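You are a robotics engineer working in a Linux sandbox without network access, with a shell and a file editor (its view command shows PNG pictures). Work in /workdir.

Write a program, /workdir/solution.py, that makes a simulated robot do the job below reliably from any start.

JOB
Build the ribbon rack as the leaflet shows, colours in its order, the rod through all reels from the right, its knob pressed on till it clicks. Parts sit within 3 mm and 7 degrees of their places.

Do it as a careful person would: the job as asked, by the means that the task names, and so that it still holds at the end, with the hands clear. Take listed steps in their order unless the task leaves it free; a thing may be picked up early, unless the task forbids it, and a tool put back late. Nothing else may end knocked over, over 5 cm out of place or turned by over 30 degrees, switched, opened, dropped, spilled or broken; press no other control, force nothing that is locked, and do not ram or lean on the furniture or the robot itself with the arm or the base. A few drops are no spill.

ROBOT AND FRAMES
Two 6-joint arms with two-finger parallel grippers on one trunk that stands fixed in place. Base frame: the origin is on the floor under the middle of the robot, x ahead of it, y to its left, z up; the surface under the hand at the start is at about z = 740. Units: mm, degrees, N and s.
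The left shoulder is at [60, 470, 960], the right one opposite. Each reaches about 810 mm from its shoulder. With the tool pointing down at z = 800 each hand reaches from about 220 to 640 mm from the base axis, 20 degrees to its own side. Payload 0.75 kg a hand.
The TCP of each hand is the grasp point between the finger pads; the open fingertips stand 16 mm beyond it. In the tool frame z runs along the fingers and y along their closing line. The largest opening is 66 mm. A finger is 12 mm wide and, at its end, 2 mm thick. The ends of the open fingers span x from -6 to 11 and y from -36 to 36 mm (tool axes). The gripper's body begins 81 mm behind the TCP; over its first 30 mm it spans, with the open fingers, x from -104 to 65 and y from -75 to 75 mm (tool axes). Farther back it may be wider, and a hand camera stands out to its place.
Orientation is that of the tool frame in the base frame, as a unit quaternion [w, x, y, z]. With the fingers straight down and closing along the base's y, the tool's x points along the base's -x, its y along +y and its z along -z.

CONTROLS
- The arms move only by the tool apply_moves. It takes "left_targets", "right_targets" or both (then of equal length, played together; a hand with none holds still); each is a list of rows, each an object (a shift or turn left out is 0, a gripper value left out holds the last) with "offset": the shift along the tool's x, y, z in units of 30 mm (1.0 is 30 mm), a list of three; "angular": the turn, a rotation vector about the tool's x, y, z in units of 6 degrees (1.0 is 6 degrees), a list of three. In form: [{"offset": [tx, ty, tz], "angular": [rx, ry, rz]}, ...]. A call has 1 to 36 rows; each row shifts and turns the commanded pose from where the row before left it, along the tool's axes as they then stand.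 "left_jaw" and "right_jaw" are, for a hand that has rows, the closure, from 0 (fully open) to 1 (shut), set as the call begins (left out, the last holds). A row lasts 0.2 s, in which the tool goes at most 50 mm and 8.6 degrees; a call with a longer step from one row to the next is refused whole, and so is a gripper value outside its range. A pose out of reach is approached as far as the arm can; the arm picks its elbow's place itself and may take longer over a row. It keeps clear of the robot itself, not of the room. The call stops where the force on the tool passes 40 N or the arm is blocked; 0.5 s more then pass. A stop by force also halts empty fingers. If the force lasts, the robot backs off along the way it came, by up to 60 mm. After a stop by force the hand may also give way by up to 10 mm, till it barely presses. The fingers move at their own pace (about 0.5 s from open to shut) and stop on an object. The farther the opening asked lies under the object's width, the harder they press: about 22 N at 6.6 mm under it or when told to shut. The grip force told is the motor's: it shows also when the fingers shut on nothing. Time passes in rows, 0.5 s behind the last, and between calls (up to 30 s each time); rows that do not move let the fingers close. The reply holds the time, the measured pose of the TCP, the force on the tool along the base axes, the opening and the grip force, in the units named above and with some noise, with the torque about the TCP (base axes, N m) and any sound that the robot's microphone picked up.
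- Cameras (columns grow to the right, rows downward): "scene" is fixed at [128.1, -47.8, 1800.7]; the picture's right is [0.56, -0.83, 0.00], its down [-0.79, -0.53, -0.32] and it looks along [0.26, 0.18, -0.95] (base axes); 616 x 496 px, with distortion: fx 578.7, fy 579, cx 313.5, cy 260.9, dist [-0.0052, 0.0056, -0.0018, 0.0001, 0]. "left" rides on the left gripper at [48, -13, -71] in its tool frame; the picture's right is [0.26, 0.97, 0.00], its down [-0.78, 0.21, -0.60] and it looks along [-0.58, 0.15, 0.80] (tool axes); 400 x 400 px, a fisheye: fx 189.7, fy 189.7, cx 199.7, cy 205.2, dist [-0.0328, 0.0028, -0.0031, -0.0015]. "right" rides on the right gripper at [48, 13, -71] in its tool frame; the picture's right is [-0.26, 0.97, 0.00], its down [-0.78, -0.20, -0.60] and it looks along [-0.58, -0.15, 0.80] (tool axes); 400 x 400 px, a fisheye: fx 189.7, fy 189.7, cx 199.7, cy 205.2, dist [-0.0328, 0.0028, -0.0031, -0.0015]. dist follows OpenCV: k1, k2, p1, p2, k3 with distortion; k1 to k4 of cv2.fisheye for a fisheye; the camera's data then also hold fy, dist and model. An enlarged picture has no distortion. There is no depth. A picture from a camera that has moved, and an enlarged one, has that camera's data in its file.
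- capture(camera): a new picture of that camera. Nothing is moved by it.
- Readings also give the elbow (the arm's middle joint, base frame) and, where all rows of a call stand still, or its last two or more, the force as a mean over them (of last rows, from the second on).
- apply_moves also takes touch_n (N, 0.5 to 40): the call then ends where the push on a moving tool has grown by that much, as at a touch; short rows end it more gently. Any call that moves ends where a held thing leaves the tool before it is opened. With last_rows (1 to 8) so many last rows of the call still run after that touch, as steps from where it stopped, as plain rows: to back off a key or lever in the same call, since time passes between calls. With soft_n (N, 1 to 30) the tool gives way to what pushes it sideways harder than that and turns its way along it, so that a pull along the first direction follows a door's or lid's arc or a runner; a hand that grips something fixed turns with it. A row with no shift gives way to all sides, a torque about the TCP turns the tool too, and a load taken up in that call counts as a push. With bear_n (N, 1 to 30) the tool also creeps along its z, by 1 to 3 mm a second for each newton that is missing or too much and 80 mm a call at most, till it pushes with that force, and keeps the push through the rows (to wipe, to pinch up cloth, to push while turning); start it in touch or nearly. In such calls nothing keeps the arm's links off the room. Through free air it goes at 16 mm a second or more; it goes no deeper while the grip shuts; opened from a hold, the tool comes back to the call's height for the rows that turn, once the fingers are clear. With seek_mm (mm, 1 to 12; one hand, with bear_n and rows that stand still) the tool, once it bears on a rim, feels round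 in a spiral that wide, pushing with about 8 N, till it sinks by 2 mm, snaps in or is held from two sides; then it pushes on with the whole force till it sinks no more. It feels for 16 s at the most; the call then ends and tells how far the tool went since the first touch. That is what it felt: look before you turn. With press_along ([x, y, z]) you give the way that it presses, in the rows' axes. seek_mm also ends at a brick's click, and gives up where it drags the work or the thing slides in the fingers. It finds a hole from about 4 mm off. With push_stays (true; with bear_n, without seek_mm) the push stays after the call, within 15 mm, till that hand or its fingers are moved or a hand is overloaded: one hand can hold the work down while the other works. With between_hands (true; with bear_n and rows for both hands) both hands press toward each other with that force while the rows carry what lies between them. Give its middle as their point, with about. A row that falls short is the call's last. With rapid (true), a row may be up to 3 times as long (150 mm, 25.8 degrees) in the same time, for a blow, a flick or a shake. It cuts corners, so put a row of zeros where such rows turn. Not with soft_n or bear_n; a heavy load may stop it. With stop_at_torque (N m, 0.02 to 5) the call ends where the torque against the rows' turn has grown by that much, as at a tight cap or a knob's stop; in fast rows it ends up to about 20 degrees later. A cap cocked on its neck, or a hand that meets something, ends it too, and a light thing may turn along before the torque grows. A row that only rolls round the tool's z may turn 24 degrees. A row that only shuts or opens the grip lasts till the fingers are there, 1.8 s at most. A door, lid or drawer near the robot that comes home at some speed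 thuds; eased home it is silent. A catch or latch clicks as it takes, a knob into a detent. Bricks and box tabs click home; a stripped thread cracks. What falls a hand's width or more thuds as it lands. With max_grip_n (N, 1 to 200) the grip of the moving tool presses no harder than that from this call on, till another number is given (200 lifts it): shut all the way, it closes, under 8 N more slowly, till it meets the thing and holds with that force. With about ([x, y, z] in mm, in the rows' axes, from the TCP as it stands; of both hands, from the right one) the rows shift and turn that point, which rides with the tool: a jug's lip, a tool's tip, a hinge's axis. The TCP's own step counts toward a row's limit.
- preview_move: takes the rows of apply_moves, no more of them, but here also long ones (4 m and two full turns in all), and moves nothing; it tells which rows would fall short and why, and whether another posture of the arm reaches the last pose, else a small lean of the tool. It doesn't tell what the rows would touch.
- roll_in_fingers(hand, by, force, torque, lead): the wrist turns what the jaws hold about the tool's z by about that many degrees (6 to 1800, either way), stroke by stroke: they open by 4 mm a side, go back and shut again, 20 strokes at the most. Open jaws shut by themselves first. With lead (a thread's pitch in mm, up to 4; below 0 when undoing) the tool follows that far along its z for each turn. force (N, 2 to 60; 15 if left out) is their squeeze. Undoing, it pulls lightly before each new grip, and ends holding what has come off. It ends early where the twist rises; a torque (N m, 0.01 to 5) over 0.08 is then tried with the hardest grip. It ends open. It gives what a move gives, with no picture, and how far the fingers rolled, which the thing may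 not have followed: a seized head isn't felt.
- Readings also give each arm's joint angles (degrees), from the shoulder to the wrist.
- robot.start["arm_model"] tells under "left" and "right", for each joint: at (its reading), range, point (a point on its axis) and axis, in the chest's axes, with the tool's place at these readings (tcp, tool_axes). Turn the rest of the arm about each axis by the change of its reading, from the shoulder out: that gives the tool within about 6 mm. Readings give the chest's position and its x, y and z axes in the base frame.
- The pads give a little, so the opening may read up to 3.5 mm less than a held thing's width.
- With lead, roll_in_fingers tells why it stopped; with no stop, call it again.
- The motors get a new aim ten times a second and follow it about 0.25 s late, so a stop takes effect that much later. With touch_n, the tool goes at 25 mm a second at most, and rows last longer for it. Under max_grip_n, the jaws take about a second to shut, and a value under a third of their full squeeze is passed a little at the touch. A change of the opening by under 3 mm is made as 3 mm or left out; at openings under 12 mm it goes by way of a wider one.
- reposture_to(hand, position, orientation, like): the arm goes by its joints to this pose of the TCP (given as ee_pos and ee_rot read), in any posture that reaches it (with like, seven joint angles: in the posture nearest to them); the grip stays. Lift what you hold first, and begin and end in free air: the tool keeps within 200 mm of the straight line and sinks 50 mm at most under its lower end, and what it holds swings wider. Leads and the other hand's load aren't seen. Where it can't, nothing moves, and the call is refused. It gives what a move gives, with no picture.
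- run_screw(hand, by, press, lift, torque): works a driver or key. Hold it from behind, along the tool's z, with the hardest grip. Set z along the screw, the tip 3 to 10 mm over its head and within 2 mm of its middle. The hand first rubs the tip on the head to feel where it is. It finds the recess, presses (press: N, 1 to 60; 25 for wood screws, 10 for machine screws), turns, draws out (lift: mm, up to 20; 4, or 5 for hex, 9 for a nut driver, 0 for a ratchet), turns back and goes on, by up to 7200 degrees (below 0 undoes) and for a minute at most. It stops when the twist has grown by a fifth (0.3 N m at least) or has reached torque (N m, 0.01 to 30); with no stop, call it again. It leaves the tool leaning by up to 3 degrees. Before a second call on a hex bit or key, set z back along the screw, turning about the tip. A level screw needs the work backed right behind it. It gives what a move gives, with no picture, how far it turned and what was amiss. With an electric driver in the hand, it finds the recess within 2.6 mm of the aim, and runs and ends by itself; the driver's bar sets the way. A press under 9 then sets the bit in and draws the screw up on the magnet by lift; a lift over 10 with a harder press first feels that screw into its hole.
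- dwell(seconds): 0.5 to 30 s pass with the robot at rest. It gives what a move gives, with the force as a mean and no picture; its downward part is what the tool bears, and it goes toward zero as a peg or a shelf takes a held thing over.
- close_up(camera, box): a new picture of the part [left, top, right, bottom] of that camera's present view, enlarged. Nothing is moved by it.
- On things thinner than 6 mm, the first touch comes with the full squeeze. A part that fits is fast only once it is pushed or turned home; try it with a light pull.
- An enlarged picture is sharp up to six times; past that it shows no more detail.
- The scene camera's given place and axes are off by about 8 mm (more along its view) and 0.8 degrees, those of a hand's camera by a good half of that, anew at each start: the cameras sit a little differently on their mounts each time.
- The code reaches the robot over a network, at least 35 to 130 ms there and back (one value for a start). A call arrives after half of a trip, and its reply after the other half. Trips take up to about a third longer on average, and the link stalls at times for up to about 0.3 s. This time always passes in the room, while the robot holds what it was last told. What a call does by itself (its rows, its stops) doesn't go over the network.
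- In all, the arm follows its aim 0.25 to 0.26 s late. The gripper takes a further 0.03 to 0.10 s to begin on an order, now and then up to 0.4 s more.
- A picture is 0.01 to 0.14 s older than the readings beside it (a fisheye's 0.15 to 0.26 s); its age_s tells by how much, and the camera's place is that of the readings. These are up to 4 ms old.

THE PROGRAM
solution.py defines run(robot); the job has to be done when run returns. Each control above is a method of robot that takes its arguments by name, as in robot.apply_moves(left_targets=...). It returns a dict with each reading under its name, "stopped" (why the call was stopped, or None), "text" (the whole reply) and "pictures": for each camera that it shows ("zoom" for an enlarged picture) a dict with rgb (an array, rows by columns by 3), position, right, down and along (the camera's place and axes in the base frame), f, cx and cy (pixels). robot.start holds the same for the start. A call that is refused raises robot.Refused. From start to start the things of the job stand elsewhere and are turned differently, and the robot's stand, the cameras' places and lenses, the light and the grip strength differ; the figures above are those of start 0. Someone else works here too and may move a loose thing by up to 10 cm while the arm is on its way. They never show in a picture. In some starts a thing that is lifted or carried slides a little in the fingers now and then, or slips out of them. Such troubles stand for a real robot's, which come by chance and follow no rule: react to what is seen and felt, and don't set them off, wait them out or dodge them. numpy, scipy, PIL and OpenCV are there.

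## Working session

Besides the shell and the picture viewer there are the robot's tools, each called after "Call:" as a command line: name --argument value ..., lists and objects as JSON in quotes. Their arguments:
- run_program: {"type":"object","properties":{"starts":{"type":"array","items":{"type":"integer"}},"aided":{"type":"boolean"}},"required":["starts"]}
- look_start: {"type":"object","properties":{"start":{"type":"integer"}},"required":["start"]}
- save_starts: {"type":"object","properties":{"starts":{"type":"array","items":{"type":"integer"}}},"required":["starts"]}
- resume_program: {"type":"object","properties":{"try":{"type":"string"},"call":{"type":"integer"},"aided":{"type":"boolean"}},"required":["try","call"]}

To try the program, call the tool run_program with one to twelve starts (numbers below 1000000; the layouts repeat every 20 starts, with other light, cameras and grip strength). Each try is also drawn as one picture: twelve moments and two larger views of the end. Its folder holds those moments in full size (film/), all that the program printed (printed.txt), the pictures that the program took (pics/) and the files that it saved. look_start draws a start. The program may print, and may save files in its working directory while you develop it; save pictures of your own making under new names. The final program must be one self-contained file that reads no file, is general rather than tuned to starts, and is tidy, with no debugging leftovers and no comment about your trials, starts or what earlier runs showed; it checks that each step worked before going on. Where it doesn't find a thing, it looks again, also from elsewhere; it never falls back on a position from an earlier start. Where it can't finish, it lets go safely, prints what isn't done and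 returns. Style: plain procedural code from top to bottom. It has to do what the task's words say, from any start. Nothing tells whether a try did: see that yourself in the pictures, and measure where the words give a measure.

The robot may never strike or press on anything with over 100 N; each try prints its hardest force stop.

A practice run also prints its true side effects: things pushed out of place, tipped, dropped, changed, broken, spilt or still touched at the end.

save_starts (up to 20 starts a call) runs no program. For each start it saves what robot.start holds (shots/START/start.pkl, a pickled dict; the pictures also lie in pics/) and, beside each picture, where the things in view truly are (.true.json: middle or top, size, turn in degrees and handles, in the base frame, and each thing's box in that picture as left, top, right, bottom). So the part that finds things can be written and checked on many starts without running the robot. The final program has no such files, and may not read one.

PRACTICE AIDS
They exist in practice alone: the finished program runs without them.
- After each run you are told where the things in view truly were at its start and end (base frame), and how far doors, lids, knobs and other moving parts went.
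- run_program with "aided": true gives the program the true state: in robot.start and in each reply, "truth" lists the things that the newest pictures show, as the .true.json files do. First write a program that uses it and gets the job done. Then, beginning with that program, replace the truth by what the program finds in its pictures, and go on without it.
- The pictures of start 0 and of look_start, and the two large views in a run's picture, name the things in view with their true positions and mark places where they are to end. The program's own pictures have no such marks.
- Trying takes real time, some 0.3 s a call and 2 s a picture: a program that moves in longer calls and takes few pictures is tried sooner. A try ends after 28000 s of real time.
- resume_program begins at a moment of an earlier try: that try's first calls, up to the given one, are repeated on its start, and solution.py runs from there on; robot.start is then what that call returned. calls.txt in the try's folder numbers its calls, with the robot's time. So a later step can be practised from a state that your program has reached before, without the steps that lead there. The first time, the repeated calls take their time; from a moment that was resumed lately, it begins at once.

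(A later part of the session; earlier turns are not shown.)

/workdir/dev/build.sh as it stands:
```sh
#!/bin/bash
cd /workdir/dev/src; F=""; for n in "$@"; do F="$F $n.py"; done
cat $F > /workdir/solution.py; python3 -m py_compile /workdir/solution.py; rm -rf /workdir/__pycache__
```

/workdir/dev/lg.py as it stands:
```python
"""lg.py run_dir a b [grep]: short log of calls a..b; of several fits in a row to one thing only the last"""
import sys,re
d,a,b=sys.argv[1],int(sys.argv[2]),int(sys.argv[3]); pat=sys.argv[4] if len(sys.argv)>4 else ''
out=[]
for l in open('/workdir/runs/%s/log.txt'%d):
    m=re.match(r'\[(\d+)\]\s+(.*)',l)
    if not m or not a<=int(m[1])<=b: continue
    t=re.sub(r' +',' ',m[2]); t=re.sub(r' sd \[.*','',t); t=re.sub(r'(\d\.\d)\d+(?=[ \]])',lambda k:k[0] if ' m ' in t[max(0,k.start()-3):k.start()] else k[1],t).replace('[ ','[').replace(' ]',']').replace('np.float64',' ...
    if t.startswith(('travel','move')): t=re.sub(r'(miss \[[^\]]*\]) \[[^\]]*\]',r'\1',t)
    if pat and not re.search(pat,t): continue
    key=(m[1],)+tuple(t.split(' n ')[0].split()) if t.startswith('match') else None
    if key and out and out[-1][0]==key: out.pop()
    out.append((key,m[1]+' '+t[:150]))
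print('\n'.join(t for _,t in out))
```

View /workdir/dev/v.png

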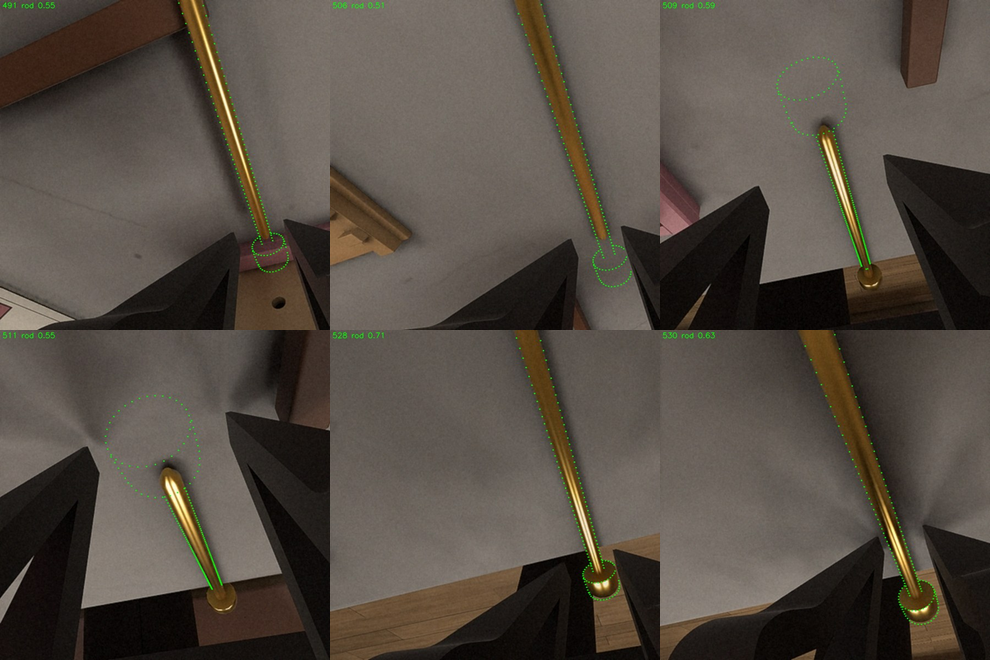

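```bash
cd /workdir/dev; python3 lg.py 028_start57 808 878 'GRASP|PRINT|WORK|move|SHIFT|settle|FOUND|TRUE|DRAG|STOP|jaw|press|TEXT|STEP|travel|match left (base|knob|rod)|match right' | cut -c1-170
```

```text
808 match left knob n 90 m 0.70 odd 1.2 chg [-0.0 -1.4 0.7 -0.0 0.1 -0.2]
809 GRASP left knob ease 23.0 z [0.2 0.4 -0.8] y [0.8 -0.5 0.]
810 travel left at [436.1 489.9 803.9] miss [0.3 1.0 1.4] room 64 w 44.0 2.7s
811 match left knob n 85 m 0.57 odd 10.4 chg [0.4 0.5 2.3 0.0 -0.0 0.0]
812 move left at [435. 490.4 759.7] miss [1.1 0.6 0.7] F [-1.4, -0.5, 1.6] w 44.0
813 match left knob n 81 m 0.54 odd 4.6 chg [-0.1 0.2 0.4 -0.0 -0.1 0.0]
815 settle left True 2 from [1.1 1.2 -0.9] [-0.0 0.2 -0.3] to [0.0 -0.9 -0.8] [0.2 0.0 0.1]
816 jaw left 0 22.7 33.1
817 move left at [435.3 491.2 788.2] miss [1.1 -0.3 1.1] F [2.3, 0.0, -3.7] w 22.7
818 travel left at [214.8 528.1 1060.5] miss [0.2 1.9 -0.5] room 76 w 22.7 6.8s
818 GRASP right rod ease 12.3 z [0.0 0.4 -0.9] y [-1. 0.0 -0.]
819 travel right at [433.2 -41.9 848.9] miss [1.4 -0.0 0.1] room 85 w 41.6 5.5s
820 match right base n 99 m 0.69 odd 1.6 chg [0.2 0.7 0.0 0.1 0.1 0.2]
820 match right rod n 44 m 0.46 odd 10.6 chg [1.1 0.7 -2.7 -0.0 3.6 1.2]
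821 move right at [435. -43.9 800.7] miss [0.6 0.1 -0.0] F [0.6, 0.5, 1.3] w 41.6
822 match right base n 80 m 0.63 odd 5.1 chg [0.1 -0.7 1.0 -0.1 0.5 0.1]
822 match right rod n 54 m 0.48 odd 10.2 chg [-0.3 -0.1 1.1 0. 1.4 0.3]
824 settle right True 2 from [-0.5 0.1 -1.0] [-0.3 -1.7 -0.2] to [-1.3 0.1 -1.4] [0.0 -0.3 -0.1]
825 jaw right 0 22.6 32.3
826 travel left at [447.4 189. 815.6] miss [0.4 1.6 -0.6] room 90 w 22.7 11.7s
827 match left base n 161 m 0.70 odd 5.1 chg [-0.1 2.1 0.4 0.2 -0.4 0.3]
827 match left knob n 78 m 0.60 odd 3.3 chg [0.0 0.1 0.3 -0.0 2.7 0.1]
827 match left rod n 24 m 0.50 odd 4.4 chg [0.0 0.5 -0.1 -0.0 -0.2 -1.0]
827 WORK knob [-33.2 -2.1 15.3 179.8 -0.9 3.7]
828 move left at [446.9 181.9 800.2] miss [0.5 -0.3 0.5] F [-2.6, 1.7, 0.7] w 22.7
829 match left base n 136 m 0.62 odd 2.3 chg [-0.4 0.5 0.0 0.1 -0.1 0.1]
829 match left knob n 89 m 0.62 odd 1.2 chg [0.2 -0.0 -0.0 -0.0 1.4 -0.0]
829 match left rod n 24 m 0.52 odd 1.8 chg [0.3 0.0 -0.1 -0.0 -0.1 -0.0]
829 WORK knob [-26.5 -0.9 -0.5 179.8 -0.1 2.1]
830 move left at [447.1 174.9 800.] miss [-0.0 -0.3 0.8] F [-2.2, 1.8, 1.3] w 22.7
831 match left base n 163 m 0.60 odd 1.1 chg [-0.0 0.0 -0.0 -0.1 -0.1 0.1]
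831 match left knob n 106 m 0.61 odd 0.9 chg [0.1 -0.0 -0.0 -0.0 0.9 -0.1]
831 match left rod n 22 m 0.47 odd 4.7 chg [0.6 0.0 -0.2 -0.0 -0.2 -0.0]
831 WORK knob [-20.0 -0.3 -0.8 -179.8 -0.5 -1.1]
831 settle left True 0 from [1.0 0.3 0.7] [-0.1 0.7 -0.3] to [1.0 0.3 0.7] [-0.1 0.7 -0.3]
832 move left at [449.5 163.3 800.9] miss [-3.4 -5.6 0.0] F [-4.3, 5.9, 1.9] w 22.7
833 match left base n 135 m 0.74 odd 1.1 chg [0.8 0.0 -0.1 0.0 0.1 -0.1]
833 match left knob n 90 m 0.61 odd 0.7 chg [-0.1 -0.1 0.0 -0. -0.0 0.1]
833 WORK knob [-9.3 2.5 -0.6 -179.9 -0.5 0.1]
834 press 2 True knob [-8.6 2.9 -0.3] rod [1.2 2.2 -0.5] [3.21, 0.67, 1.4] [0.49, -1.05, -0.1]
835 press 4 True knob [-8.5 1.2 -0.7] rod [0.9 1.7 -0.6] [4.32, 1.59, -0.0] [0.0, -2.71, -0.0]
836 press 6 True knob [-7.2 0.5 0.2] rod [0.8 1.5 -0.2] [4.67, 3.16, 1.1] [-1.87, -6.67, -0.3]
837 press 8 True knob [-6.1 -0.3 0.7] rod [0.3 1.3 -0.0] [3.16, 5.23, 1.1] [-2.81, -7.9, 0.0]
838 press 10 True knob [-5.7 -0.6 1.1] rod [0.2 0.9 0.3] [3.39, 7.35, 1.8] [-3.26, -10.46, 0.3]
839 press 12 True knob [-0.4 -2.1 3.2] rod [-2.9 -0.9 1.8] [3.47, 8.38, 0.0] [-2.47, -10.66, -1.0]
840 press 14 True knob [1.3 -1.2 4.4] rod [-2.1 0.7 1.9] [-2.64, 14.33, -0.9] [-3.22, -13.48, -0.9]
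841 press 16 True knob [1.9 0.1 3.4] rod [-1.5 1.4 1.9] [-2.73, 16.16, 0.9] [-2.61, -14.91, -1.6]
842 press 18 True knob [2.8 0.7 1.8] rod [-0.8 2.4 1.5] [-1.71, 17.68, 1.1] [-2.8, -16.63, -1.5]
843 press 20 True knob [3.2 0.8 1.5] rod [-0.6 2.5 1.3] [-1.37, 19.49, 0.4] [-0.89, -16.67, -0.6]
844 press 22 True knob [4.0 1.4 1.5] rod [-0.6 3.0 1.1] [-0.45, 20.32, 1.6] [-0.34, -17.56, -0.6]
845 TEXT ['heard: snap', 'stops so far: 1, the hardest at 40 N']
845 press 24 True knob [4.6 1.8 1.8] rod [0.3 3.1 0.6] [-0.18, 23.36, 2.9] [-2.19, -21.04, -0.4]
847 jaw left 44 43.5 0.0
848 move left at [447.2 159.5 829.] miss [1.6 1.2 2.0] F [3.5, -1.8, -1.5] w 43.5
848 STEP centring the rod
849 travel left at [412.1 89.5 925.2] miss [-0.1 1.8 -0.7] room 117 w 65.6 7.6s
850 match left base n 270 m 0.65 odd 0.4 chg [-1.0 0.2 -0.4 -0. 0.1 0.2]
850 match left knob n 59 m 0.48 odd 3.9 chg [2.0 2.0 0.7 0.1 -0.0 0.1]
854 settle right True 4 from [-6.6 0. 0.] [0. 0. 0.] to [-0.3 -1.2 -1.1] [-0.6 -0.1 -0.3]
855 match left base n 260 m 0.57 odd 0.4 chg [0.2 -0.2 -0.1 0.0 0.0 -0.0]
855 match left knob n 72 m 0.31 odd 6.7 chg [-1.5 -1.5 1.9 0.0 0.7 0.5]
855 PRINT Trouble while centring the rod: the camera does not show the knob on the rack
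858 move right at [432.7 -37.6 844.4] miss [5.9 -2.4 8.8] F [3.0, 5.5, -6.5] w 22.4
858 STEP centring the rod
859 travel left at [408.3 110.5 955.] miss [0.7 0.0 2.4] room 117 w 65.6 4.0s
860 match left base n 250 m 0.62 odd 0.7 chg [1.4 -0.7 -0.1 0. 0.0 -0.3]
860 match left knob n 117 m 0.56 odd 55.2 chg [4.4 -9.3 1.3 -0.2 3.4 -1.8]
861 settle right True 1 from [-0.6 -0. 0.] [0. 0. 0.] to [0.1 0.6 -1.4] [-0. -0. 0.]
862 match left base n 233 m 0.65 odd 0.6 chg [0.2 0.0 -0.2 0.0 0.0 -0.0]
862 match left knob n 120 m 0.45 odd 5.4 chg [0.5 -1.1 -0.4 0.0 -0.3 0.8]
867 settle right False 5 from [0.6 -0. 0.] [0. 0. 0.] to [1.3 0.2 -1.9] [-0.0 -0.2 -0.0]
868 match left base n 242 m 0.65 odd 0.8 chg [0.0 -0.0 -0.2 0.0 0.0 -0.]
868 match left knob n 120 m 0.48 odd 7.7 chg [0.9 -0.2 -2.1 0.0 -0.2 -0.3]
869 jaw right 42 42.4 0.1
870 move right at [427.3 -49.4 872.8] miss [1.3 -0.6 1.9] F [3.9, 3.1, -0.9] w 42.4
871 match left base n 227 m 0.70 odd 0.5 chg [-0.1 0.4 -0.2 0.0 0.0 -0.0]
871 match left knob n 86 m 0.50 odd 14.1 chg [-0.7 4.9 -15.8 0.2 -5.0 -0.6]
871 PRINT Trouble while centring the rod: the rod does not rest in the middle
874 move right at [427.3 -50.8 920.8] miss [-0.3 0.9 2.2] F [0.0, -0.7, -1.8] w 52.5
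874 STEP centring the rod
875 travel left at [214.7 525.4 1061.] miss [0.3 4.5 -1.0] room 76 w 65.6 3.4s
875 GRASP right rod ease 23.0 z [0.0 0.4 -0.9] y [-1. 0.0 -0.0]
876 travel right at [430.6 -38.9 894.6] miss [-0.4 0.9 -0.3] room 82 w 42.4 1.0s
877 match right base n 132 m 0.40 odd 7.7 chg [1.9 -3.7 -1.0 -0.2 -0.1 0.0]
877 match right rod n 187 m 0.10 odd 2.2 chg [0.1 1.6 -0.0 -0.1 -0.1 0.4]
877 match right base n 146 m 0.32 odd 0.2 chg [-0.1 -0.0 -0.0 0.1 0.0 0.0]
877 match right rod n 178 m 0.16 odd 16.4 chg [-9.7 -24.7 0.7 -0.0 -0.0 -2.4]
877 PRINT Trouble while centring the rod: the base is not where it was
```

```bash
cd /workdir/dev; python3 lg.py 028_start55 165 490 'GRASP|PRINT|SHIFT|FOUND|TRUE|DRAG|STOP|FIND' | cut -c1-170; python3 lg.py 028_start55 172 200 'likely|travel|match' | awk '/match/{k=$1; m=$8; if(k!=pk){if(pk)print pk,best,n; best=0;n=0;pk=k}; n++; for(i=1;i<=NF;i++) if($i=="m"&&$(i+1)>best) best=$(i+1); next} {print}' | cut -c1-170; R=../runs/028_start55; ls $R/ov_01[7-9]* $R/ov_020* | tr '\n' ' '
```

```text
169 PRINT Trouble while setting in the divider 3: injected drop
170 PRINT Trouble while setting in the divider 3: the divider 3 has slipped out of the fingers
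172 FIND divider 3
332 FOUND divider 3 [168.3 -454.5 737.6] yaw -0.8 up [-0.1 0.0 0.9]
333 TRUE divider 3 (([-283.9, -483.4, -11.6]), [459.0, 26.0, 785.0], -97.0, 0)
334 SHIFT none 1.6s
334 PRINT Trouble while setting in the divider 3: the divider 3 is not where it was
336 FIND divider 3
488 TRUE divider 3 (([-174. , -246. , -19.2]), [459.0, 26.0, 785.0], -97.0, 0)
488 PRINT Trouble while setting in the divider 3: no camera shows the divider 3
490 FIND divider 3
173 travel left at [215.1 528.7 1059.4] miss [-0.0 1.2 0.6] room 76 w 65.9 3.8s
174 likely 81 22472 [(0.17, [590.0, 145.0, 756.0], -85), (0.17, [585.0, 145.0, 748.0], 96), (0.17, [585.0, 145.0, 748.0], -85)] 10.1s
174 likely 1520 177 [(0.1, [485.0, 428.0, 766.0], -69), (0.1, [503.0, 429.0, 760.0], -54), (0.1, [489.0, 438.0, 774.0], -4)] 21.4s
174 likely 1520 177 [(0.1, [523.0, 337.0, 804.0], 22), (0.09, [484.0, 371.0, 782.0], 19), (0.09, [489.0, 371.0, 782.0], 19)] 12.1s
174 likely 1520 177 [(0.08, [523.0, 238.0, 767.0], 44), (0.08, [551.0, 230.0, 786.0], 31), (0.08, [515.0, 230.0, 764.0], 0)] 8.1s
174 0.72 3
175 0.34 1
176 0.55 1
178 travel left at [478.6 416.5 904.1] miss [0.2 -0.5 -0.4] room 89 w 65.9 3.9s
177 0.59 1
180 travel left at [529.4 375.9 904.2] miss [-1.3 -1.1 -0.5] room 24 w 65.9 5.2s
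179 0.66 2
182 travel left at [480.3 374.7 903.8] miss [-1.2 0. -0.1] room 114 w 65.9 3.3s
181 0.72 2
184 travel left at [215.2 529.9 1059.6] miss [-0.1 0.0 0.3] room 76 w 65.9 3.9s
183 0.69 2
185 0.63 1
187 travel left at [420.6 91.8 1009.9] miss [-0.9 -0.9 0.3] room 88 w 65.9 4.8s
186 0.57 1
189 travel left at [465.2 115.2 1002.] miss [0.6 0.1 -2.0] room 26 w 65.9 3.5s
188 0.66 2
191 travel left at [215.7 529.4 1059.5] miss [-0.6 0.5 0.4] room 76 w 65.9 3.8s
190 0.74 2
192 0.65 1
194 travel right at [355.1 -248.6 868.5] miss [-0.2 -0.4 -1.1] room 122 w 65.9 4.0s
193 0.61 1
195 0.84 1
197 travel right at [299.1 -353.3 861.3] miss [0.2 -0.1 -0.8] room 60 w 65.9 3.8s
196 0.66 1
200 travel right at [283.7 -334.4 866.4] miss [-0.6 -0.3 0.9] room 50 w 65.9 7.9s
../runs/028_start55/ov_0174_s.jpg ../runs/028_start55/ov_0175_s.jpg ../runs/028_start55/ov_0176_s.jpg ../runs/028_start55/ov_0177_s.jpg ../runs/028_start55/ov_0179_l.jpg ../runs/028_start55/ov_0181_l.jpg ../runs/028_start55/ov_0183_l.jpg ../runs/028_start55/ov_0185_s.jpg ../runs/028_start55/ov_0186_s.jpg ../runs/028_start55/ov_0188_l.jpg ../runs/028_start55/ov_0190_l.jpg ../runs/028_start55/ov_0192_s.jpg ../runs/028_start55/ov_0193_s.jpg ../runs/028_start55/ov_0195_r.jpg ../runs/028_start55/ov_0196_r.jpg ../runs/028_start55/ov_0198_r.jpg ../runs/028_start55/ov_0201_r.jpg ../runs/028_start55/ov_0205_r.jpg ../runs/028_start55/ov_0207_r.jpg ../runs/028_start55/ov_0209_r.jpg 
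```

```bash
cd /workdir/dev; wc -l src/*.py; cat b.sh; ls ../runs | tail -15
```

```text
   202 src/belief.py
   190 src/debug.py
   362 src/find.py
   173 src/fit.py
   122 src/geo.py
   221 src/grip.py
   135 src/handle.py
    75 src/main.py
   216 src/move.py
   176 src/parts.py
    87 src/room.py
   110 src/shape.py
   142 src/site.py
   363 src/steps.py
    23 src/truth.py
    75 src/x3.py
    71 src/x4.py
    16 src/x5.py
    23 src/x6.py
    24 src/x7.py
    13 src/x8.py
    12 src/x9.py
    67 src/x_collect.py
    57 src/x_collect2.py
    26 src/x_head.py
  2981 total
#!/bin/bash
cd /workdir/dev; ./build.sh geo shape parts fit belief room move grip find handle site steps main "$@"
027_start56
027_start58
027_start71
028_start42
028_start43
028_start46
028_start47
028_start48
028_start49
028_start50
028_start52
028_start54
028_start55
028_start57
028_start71
```

```bash
cd /workdir/dev; cat src/steps.py src/main.py
```

```text
# ---------------------------------------------------------------- putting the parts in

def in_rack(w, hand, T):
    """The tool pose at which the part in a hand has the pose T in the rack."""
    return carrying(w, hand, where(w, "base") @ T)


def take(w, name, goals, limits=(1.5, 1.2, 1.5)):
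    """Lifts a part with the grip that suits it best where it lies and in one of its poses in the rack.
    A part that lies awkwardly is turned first."""
    hand, grips = fitting_grips(name)
    if held(w, hand) == name and min(np.linalg.norm(six(w["value"][name] @ grip) * np.repeat([1, 40], 3)) for grip in grips) < 20:
        return
    for _ in range(4):
        if w["parent"][name] not in SIDE:
            ready(w, hand)
            others, options = standing(w, (name,)), []
            for k, grip in enumerate(grips):
                taking, twin = easiest(hand, name, where(w, name), grip, others)
                placing = max(min(ease(hand, T, span(name, grip)[1], others), 8 + leeway(hand, T))
                              for T in where(w, "base") @ np.array(goals) @ grip)
                if taking > (-10 if w["parent"][name] else 2):
                    options.append((min(taking, placing) - 0.05 * k, grip, twin))
            if options:
                _, grip, twin = max(options, key=lambda option: option[0])
                anchor(w, hand)
                grasp(w, hand, name, grip, limits, twin)
                move(w, hand, [raised(where(w, hand), 30)], 40)
                check_grip(w, hand)
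                return
        shift_part(w, name)
    raise Trouble("the %s hand cannot get at the %s" % (hand, name))


def rolled(w, hand, seat, approach):
    """The seat of the round part in a hand, rolled so that the hand comes from above, as far as it
    has room there and where it approaches from."""
    def worth(T):
        _, back, down = (T @ inv(w["value"][held(w, hand)]))[:3, 2] * [1, 1, -1]
        room = min(leeway(hand, in_rack(w, hand, U)) for U in (T, shift(*approach) @ T))
        return min(room, 15) - 20 * abs(np.arctan2(back, down))

    return max((seat @ turn(EX, a) for a in range(-180, 180, 4)), key=worth)


def see_work(w, hand, corners, names=(), camera=None):
    """Looks at a part of the rack, and at how the part in the hand stands to it."""
    check_grip(w, hand)
    name, camera = held(w, hand), camera or hand
    view = expect(w, camera, apply(where(w, "base"), corners), ["base"], 0.06)
    see_held(w, camera, view, name)
    for other in names:
        observe(w, camera, view, other)


def line_up(w, hand, T, point, limits, degrees=1.2):
    """Brings a point of the part in a hand to where it is when the part has the pose T in the rack."""
    return settle(w, hand, in_rack(w, hand, T), where(w, "base"), limits, apply(w["value"][held(w, hand)], point), degrees)


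def check_seat(w, hand, name, spread, corners):
    """Looks at a part that was let go, and returns how it stands to its seat."""
    jostle(w, "base")
    hang(w, name, "base", w["value"][name], spread)
    expect(w, hand, apply(where(w, "base"), corners), ["base", name])
    return inv(SEAT[name]) @ w["value"][name]


def seat_plate(w, name):
    """Sets an end or a divider in its slot: the front corner goes in first and finds the slot's end."""
    hand, seat = "left", SEAT[name]
    half, lean = (46, 4) if kind_of(name) == "end" else (30, 6)
    corner, foot = -half * EY, np.array([-half * EY, half * EY])
    region = box_corners(seat[0, 3] + np.array([-45, 45]), (-58, 50), (0, 75))

    def leaning(back, depth, degrees=lean):
        return seat @ shift(0, back - half, BASE_TOP - SLOT_FLOOR - depth) @ turn(EX, degrees) @ shift(y=half)

    take(w, name, [leaning(3, 0)], (2, 1, 2))
    travel(w, hand, in_rack(w, hand, leaning(3, -30)))
    for push in (1.5, 3.5, 5.5, 2.5):
        see_work(w, hand, region)
        move(w, hand, [in_rack(w, hand, leaning(3, -6))], 40)
        see_work(w, hand, region)
        line_up(w, hand, leaning(3, -5), corner, (0.6, 1.5, 3))
        move(w, hand, [in_rack(w, hand, T) for T in (
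            leaning(3, 5), leaning(-push, 5.5), leaning(0.5 - push, 8, 0), leaning(0.75 - push / 2, 11.5, 0))], 20)
        jostle(w, "base")
        loosen(w, name, 3 * slip_of(w, name))
        see_work(w, hand, region)
        if apply(between(w, "base", name), foot)[:, 2].max() < SLOT_FLOOR + 4.5:
            break
        move(w, hand, [raised(where(w, hand), 25)], 40)
    else:
        raise Trouble("the %s does not go into its slot" % name)
    release(w, hand)
    move(w, hand, [raised(where(w, hand), 40), drawn_in(hand, where(w, "base") @ shift(20, 0, 45) @ between(w, "base", hand))])
    w["value"][name] = seat
    off = check_seat(w, hand, name, spread_of([0.3, 0.7, 2], [3, 1.5, 0.4]), region)
    if apply(off, foot)[:, 2].max() > 2.5:
        raise Trouble("the %s is not down in its slot" % name)


def seat_reel(w, name):
    """Lowers a reel, held across its width, between its two plates."""
    hand, seat = "left", SEAT[name]
    x = seat[0, 3]
    plates = [n for n in SEAT if kind_of(n) in ("end", "divider") and abs(SEAT[n][0, 3] - x) < 20]
    region = box_corners((x - 45, x + 45), (-58, 58), (0, 110))
    take(w, name, [seat @ turn(EX, a) for a in range(-20, 21, 10)], (1.5, 1, 1.5))
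    seat = rolled(w, hand, seat, (0, 0, 85))
    travel(w, hand, in_rack(w, hand, raised(seat, 85)))
    for _ in range(4):
        see_work(w, hand, region, plates)
        move(w, hand, [in_rack(w, hand, raised(seat, 70))], 40)
        see_work(w, hand, region, plates)
        faces = [apply(w["value"][n], [body_of(n)["half"][0] * np.sign(x - SEAT[n][0, 3]), 0, 73])[0] for n in plates]
        midway = shift(np.mean(faces) - x) @ seat
        line_up(w, hand, raised(midway, 69), -29 * seat[2, :3], (0.6, 2, 4))
        move(w, hand, [in_rack(w, hand, raised(midway, 50))], 25)
        see_work(w, hand, region)
        if between(w, "base", name)[2, 3] < REEL_Z + 55:
            break
        move(w, hand, [raised(where(w, hand), 22)], 40)
    else:
        raise Trouble("the %s does not go between its plates" % name)
    move(w, hand, [in_rack(w, hand, raised(seat, 25))], 30)
    move(w, hand, [in_rack(w, hand, raised(seat, -0.5))], 30)
    release(w, hand)
    move(w, hand, [where(w, hand) @ shift(z=-15), lifted(hand, where(w, hand) @ shift(z=-15), 45)])
    w["value"][name] = SEAT[name]
    off = check_seat(w, hand, name, spread_of([1, 1.5, 2], [0.01, 1.5, 1.5]), region)
    if np.any(np.array([abs(off[0, 3]), abs(off[1, 3]), off[2, 3]]) > (4, 3, 3)):
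        raise Trouble("the %s does not sit on its ribs" % name)


def rattle(w):
    """Allows for the rack having been touched: the ends lean in their slots, and the base slides."""
    jostle(w, "base")
    for name in ("end 0", "end 1"):
        loosen(w, name, spread_of([0.2, 0.2, 0.1], [0.05, 2, 0.1]))


ROD_TIP = -ROD_LENGTH * EX


def rod_tip(w):
    return apply(between(w, "base", "rod"), ROD_TIP)


def threaded(w):
    """Whether the rod's tip is in the rack or through it."""
    x, y, z = rod_tip(w)
    return -125 < x < 92 and np.hypot(y - ROD_Y, z - ROD_Z) < 14 and between(w, "base", "rod")[0, 0] > 0.9


def hold_rod(w):
    """Takes hold of the head of the rod, which is in the rack."""
    if held(w, "right") != "rod":
        ready(w, "right")
        grip = GRIPS["rod"][0]
        grasp(w, "right", "rod", grip, twin=easiest("right", "rod", where(w, "rod"), grip, standing(w, ("rod",)))[1])


def pull_rod(w):
    """Draws the rod straight out of the rack."""
    hold_rod(w)
    move(w, "right", [carrying(w, "right", where(w, "rod") @ shift(112 - rod_tip(w)[0]))], 25)
    jostle(w, "base", 6, 2)


def draw_rod(w, mm):
    """Moves the rod, which is in the rack, to the right."""
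    base = where(w, "base")
    settle(w, "right", pose(mm * base[:3, 0]) @ where(w, "right"), base, (0.5, 3, 3), degrees=3, tries=5)


def thread_rod(w, name):
    """Holds the rod by its head and feeds it through the rack from the right, a bay at a time."""
    hand = "right"
    if threaded(w):
        pull_rod(w)
    take(w, name, [SEAT[name] @ turn(EX, a) for a in (0, 15, -15)])
    seat = rolled(w, hand, SEAT[name], (215, 0, 10))

    def tip_at(x, dy=0.0, dz=0.0):
        return shift(x + ROD_LENGTH - seat[0, 3], dy, dz) @ seat

    def see_tip():
        rattle(w)
        see_work(w, hand, box_corners((0, rod_tip(w)[0] + 150), (-58, 58), (0, 84)), ["end 1"], "left")

    def feed(x, dy, dz):
        move(w, hand, [in_rack(w, hand, tip_at(x, dy, dz))], 20)
        see_tip()
        return rod_tip(w)[0] < x + 6

    travel(w, hand, in_rack(w, hand, tip_at(115, 0, 10)))
    base = where(w, "base")
    mouth, entering = apply(base, (95, ROD_Y, ROD_Z)), gripper(in_rack(w, hand, tip_at(65)), 42)
    watch(w, "left", mouth, base[:3, :3] @ [-0.3, -0.1, -1], entering)
    see_tip()
    move(w, hand, [in_rack(w, hand, tip_at(93))], 30)
    see_tip()
    watch(w, "left", mouth, base[:3, :3] @ [-0.3, 1, -0.5], entering)
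    for dy, dz in ((0, 0), (0, -2), (0, 2.5), (2.5, -1), (-2.5, -1), (0, -4)):
        see_tip()
        line_up(w, hand, tip_at(91, dy, dz), ROD_TIP, (3, 1, 1), 0.8)
        if feed(72, dy, dz) and feed(57, 0, min(dz, 0) - 0.5):
            break
        move(w, hand, [in_rack(w, hand, tip_at(93))], 30)
    else:
        raise Trouble("the rod does not find the first hole")
    watch(w, "left", apply(base, (-95, ROD_Y, ROD_Z)), base[:3, :3] @ [0.3, 1, -0.7])
    expect(w, "left", corners_of(w, "base"), ["base"])
    drift = np.zeros(2)
    for x in (31, 0, -31, -62, -100):
        for aside in ((0, 0.5), (0, 2.5), (2, 1), (-2, 1), (0, -2)):
            move(w, hand, [in_rack(w, hand, tip_at(x, *(aside - drift)))], 20)
            jostle(w, "base", 3, 1)
            expect(w, "left", corners_of(w, "base"), ["base"])
            if rod_tip(w)[0] < x + 7:
                drift += 0.7 * ((between(w, "base", name) - seat)[1:3, 3] - aside)
                break
            move(w, hand, [in_rack(w, hand, tip_at(rod_tip(w)[0] + 10))], 20)
        else:
            raise Trouble("the rod does not get through")
    for _ in range(4):
        rattle(w)
        check_grip(w, hand)
        loosen(w, name, spread_of([2.5, 0.4, 0.4], 0.2))
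        seen = look(w, "left", apply(where(w, "base"), box_corners((-110, -30), (-58, 58), (0, 84))), ["base", "end 0", name])
        short = (between(w, "base", name) - seat)[0, 3] if seen[-1] else 4
        if short < 1.5:
            return
        draw_rod(w, -0.5 - short)
    raise Trouble("the rod is not home")


STIFFNESS = np.array([1.35, 4.3, 4.1, 1.15, 2.1, 0.2])
MOST_LEAD = np.radians(7.1)


def squeeze(w, pushes, bias):
    """One step of pressing: each hand is kept at a pose and leads it by as much as its force takes.
    Tells whether the arms could press harder."""
    aims, spare = {}, True
    for hand, (goal, force) in pushes.items():
        q = reading_for(w, hand, goal)
        T, points, axes = chain(hand, q)
        lead = np.radians(np.cross(axes, apply(T, PINCH) - points) @ force / 1000 / STIFFNESS)
        bias[hand] = bias[hand] + 0.5 * (q - w["joints"][hand])
        share = min(1, MOST_LEAD / np.abs(lead + bias[hand] + q - w["joints"][hand]).max())
        aims[hand] = [q + lead_of(hand, q)[0] + share * lead + bias[hand]] * 3
        spare = spare and share > 0.85
    try:
        command(w, aims)
    except Trouble:
        return False
    return spare


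def press_knob(w, name):
    """Sets the knob on the rod's tip and presses it home against the right hand, which holds the rod's head."""
    hand = "left"
    region = box_corners((-130, -30), (-58, 58), (0, 84))
    if w["parent"][name] == "rod":
        return
    take(w, name, [SEAT[name] @ R for R in ROLLS])
    hold_rod(w)
    seat = rolled(w, hand, SEAT[name], (-35, 0, 15))
    travel(w, hand, in_rack(w, hand, shift(-35, 0, 15) @ seat))
    for x in (-26, -19):
        see_work(w, hand, region, ["end 0", "rod"])
        move(w, hand, [in_rack(w, hand, shift(x) @ seat)], 30)
    see_work(w, hand, region, ["end 0", "rod"])
    line_up(w, hand, shift(-19) @ seat, 10 * EX, (2.5, 0.9, 0.9))
    move(w, hand, [in_rack(w, hand, shift(-2) @ seat)], 15)
    rattle(w)
    see_work(w, hand, region, ["end 0"])
    axis, holding = where(w, "base")[:3, 0], where(w, "right")
    bias, w["clicked"] = {h: np.zeros(6) for h in SIDE}, False
    for force in range(2, 29, 2):
        along = between(w, "base", name)[0, 3] - seat[0, 3]
        pushes = {hand: (in_rack(w, hand, shift(along) @ seat), force * axis), "right": (holding, -force * axis)}
        if not squeeze(w, pushes, bias) or w["clicked"]:
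            break
    if w["clicked"]:
        hang(w, name, "rod", inv(SEAT["rod"]) @ SEAT[name], spread_of([0.2, 0.5, 0.5], [0.01, 1, 1]))
    command(w, {h: led(w, h, [w["joints"][h]] * 3) for h in SIDE})
    if held(w, hand):
        raise Trouble("the knob does not click home")
    set_jaw(w, hand, SPANS[name][1])
    move(w, hand, [where(w, hand) @ shift(z=-30)])


def offsets_along_rod(w):
    """Looks how far the knob and each of the reels are to the right of their places."""
    jostle(w, "base", 2, 0.7)
    rattle(w)
    for name in REELS:
        hang(w, name, "base", SEAT[name], spread_of([2, 0.7, 0.7], [0.01, 1.5, 1.5]))
    loosen(w, "rod", spread_of([1, 0.3, 0.3], 0.2))
    region = apply(where(w, "base"), box_corners((-110, 100), (-58, 58), (0, 84)))
    if not all(look(w, "left", region, ["base", "end 0", "knob", "end 1"] + REELS)[:3]):
        raise Trouble("the camera does not show the knob on the rack")
    return np.array([(between(w, "base", name) - SEAT[name])[0, 3] for name in ["knob"] + REELS])


def centre_rod(w):
    """The rod drags the reels and tips the plates. It is run to the left stop, where all lie the same
    way, and then drawn back to the middle."""
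    hold_rod(w)
    base = where(w, "base")
    watch(w, "left", apply(base, (-30, ROD_Y, ROD_Z)), base[:3, :3] @ [0.1, 1, -1.5])
    draw_rod(w, min(-0.6, -3.8 - offsets_along_rod(w)[0]))
    for _ in range(4):
        off = offsets_along_rod(w).mean()
        if abs(off) < 0.7:
            break
        draw_rod(w, -0.9 * off)
    release(w, "right")
    move(w, "right", [where(w, "right") @ shift(z=-30)])
    if abs(offsets_along_rod(w).mean()) > 1.6:
        raise Trouble("the rod does not rest in the middle")


def lay_bar(w, name):
    """Lays the guide bar in the notches of the two ends."""
    hand = "right"
    region = box_corners((-100, 100), (-58, 20), (0, 100))
    seats = [SEAT[name] @ F for F in FLIPS]

    def see_bar():
        for camera in ("right", "left"):
            see_work(w, hand, region, ["end 0", "end 1"], camera)

    take(w, name, seats, (3, 1.2, 1.5))
    seat = max(seats, key=lambda T: room_at(hand, in_rack(w, hand, T)))
    travel(w, hand, in_rack(w, hand, raised(seat, 35)))
    base = where(w, "base")
    watch(w, "left", apply(base, (-70, NOTCH_Y, 75)), base[:3, :3] @ [0.2, 1, -0.6], gripper(in_rack(w, hand, seat), 25), (170, 200))
    for _ in range(4):
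        see_bar()
        move(w, hand, [in_rack(w, hand, raised(seat, 18))], 30)
        see_bar()
        line_up(w, hand, raised(seat, 18), np.zeros(3), (0.8, 0.7, 3), 0.8)
        move(w, hand, [in_rack(w, hand, raised(seat, 2))], 20)
        see_bar()
        if apply(between(w, "base", name), [80 * EX, -80 * EX])[:, 2].max() < seat[2, 3] + 7:
            break
        move(w, hand, [raised(where(w, hand), 25)], 40)
    else:
        raise Trouble("the bar does not go into its notches")
    line_up(w, hand, shift(-0.5, 0, 0.5) @ seat, np.zeros(3), (0.6, 3, 1.5), 3)
    release(w, hand)
    move(w, hand, [lifted(hand, where(w, hand), 50)])
    w["value"][name] = seat
    off = check_seat(w, "left", name, spread_of([2, 1, 2], [1, 1, 0.5]), region)
    if abs(off[0, 3] + 0.4) > 2 or apply(off, [80 * EX, -80 * EX])[:, 2].max() > 3:
        raise Trouble("the bar does not lie in its place")


# ---------------------------------------------------------------- the job

def back_off(w, hand):
    """Frees a hand from whatever it was doing when a step failed."""
    anchor(w, hand)
    check_grip(w, hand)
    name = held(w, hand)
    if name == "base":
        release(w, hand, where(w, name))
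        lost(w, name)
    elif name == "rod" and threaded(w):
        if rod_tip(w)[0] > -88:
            pull_rod(w)
        else:
            release(w, hand)
    elif name == "knob" and np.linalg.norm((between(w, "base", name) - SEAT[name])[:3, 3]) < 20:
        move(w, hand, [carrying(w, hand, where(w, name) @ shift(-22))], 20)
    if where(w, hand)[2, 3] < TABLE + 140:
        goal = drawn_in(hand, above(where(w, hand), 50))
        move(w, hand, [goal if room_at(hand, goal) > 0 else lifted(hand, where(w, hand), 50)], 40,
             None if held(w, hand) else opening(w, hand) + 10)


def regroup(w):
    """Backs both hands off and finds what is lost. A base that is still empty may be put right again."""
    for hand in SIDE:
        back_off(w, hand)
    while w["lost"]:
        find(w, w["lost"][0])
        w["lost"].pop(0)
    if "table" in w and "base" not in w["parent"].values():
        lay_base(w)


def lay_aside(w, hand):
    if held(w, hand):
        put_down(w, hand, plan_shift(w, held(w, hand), standing(w), lambda T: True)[3])


STEPS = ([("finding the parts", survey), ("laying the base", lay_base)]
         + [("setting in the " + name, seat_plate, name) for name in ("end 1", "end 0", *("divider %d" % k for k in range(4)))]
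         + [("setting in the " + name, seat_reel, name) for name in REELS]
         + [("threading the rod", thread_rod, "rod"), ("pressing the knob on", press_knob, "knob"),
            ("centring the rod", centre_rod), ("laying the bar", lay_bar, "bar"), ("taking the hands away", stand_clear)])


def carry_out(w, what, step, *names):
    """Does a step, and begins it again after a trouble. Tells whether it got done."""
    for attempt in range(10):
        try:
            if attempt or not w["aim"]:
                regroup(w)
            step(w, *names)
            return True
        except (Trouble, w["robot"].Refused) as trouble:
            print("Trouble while %s: %s" % (what, trouble))
    return False


def run(robot):
    w, steps = new_world(robot), list(STEPS)
    while steps and carry_out(w, *steps[0]):
        steps.pop(0)
    if not steps:
        print("The rack is built.")
        return
    for hand in SIDE:
        for action in (back_off, lay_aside, park):
            try:
                action(w, hand)
            except (Trouble, robot.Refused) as trouble:
                print("Trouble while letting go:", trouble)
    print("Not done: " + ", ".join(step[0] for step in steps) + ".")
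```

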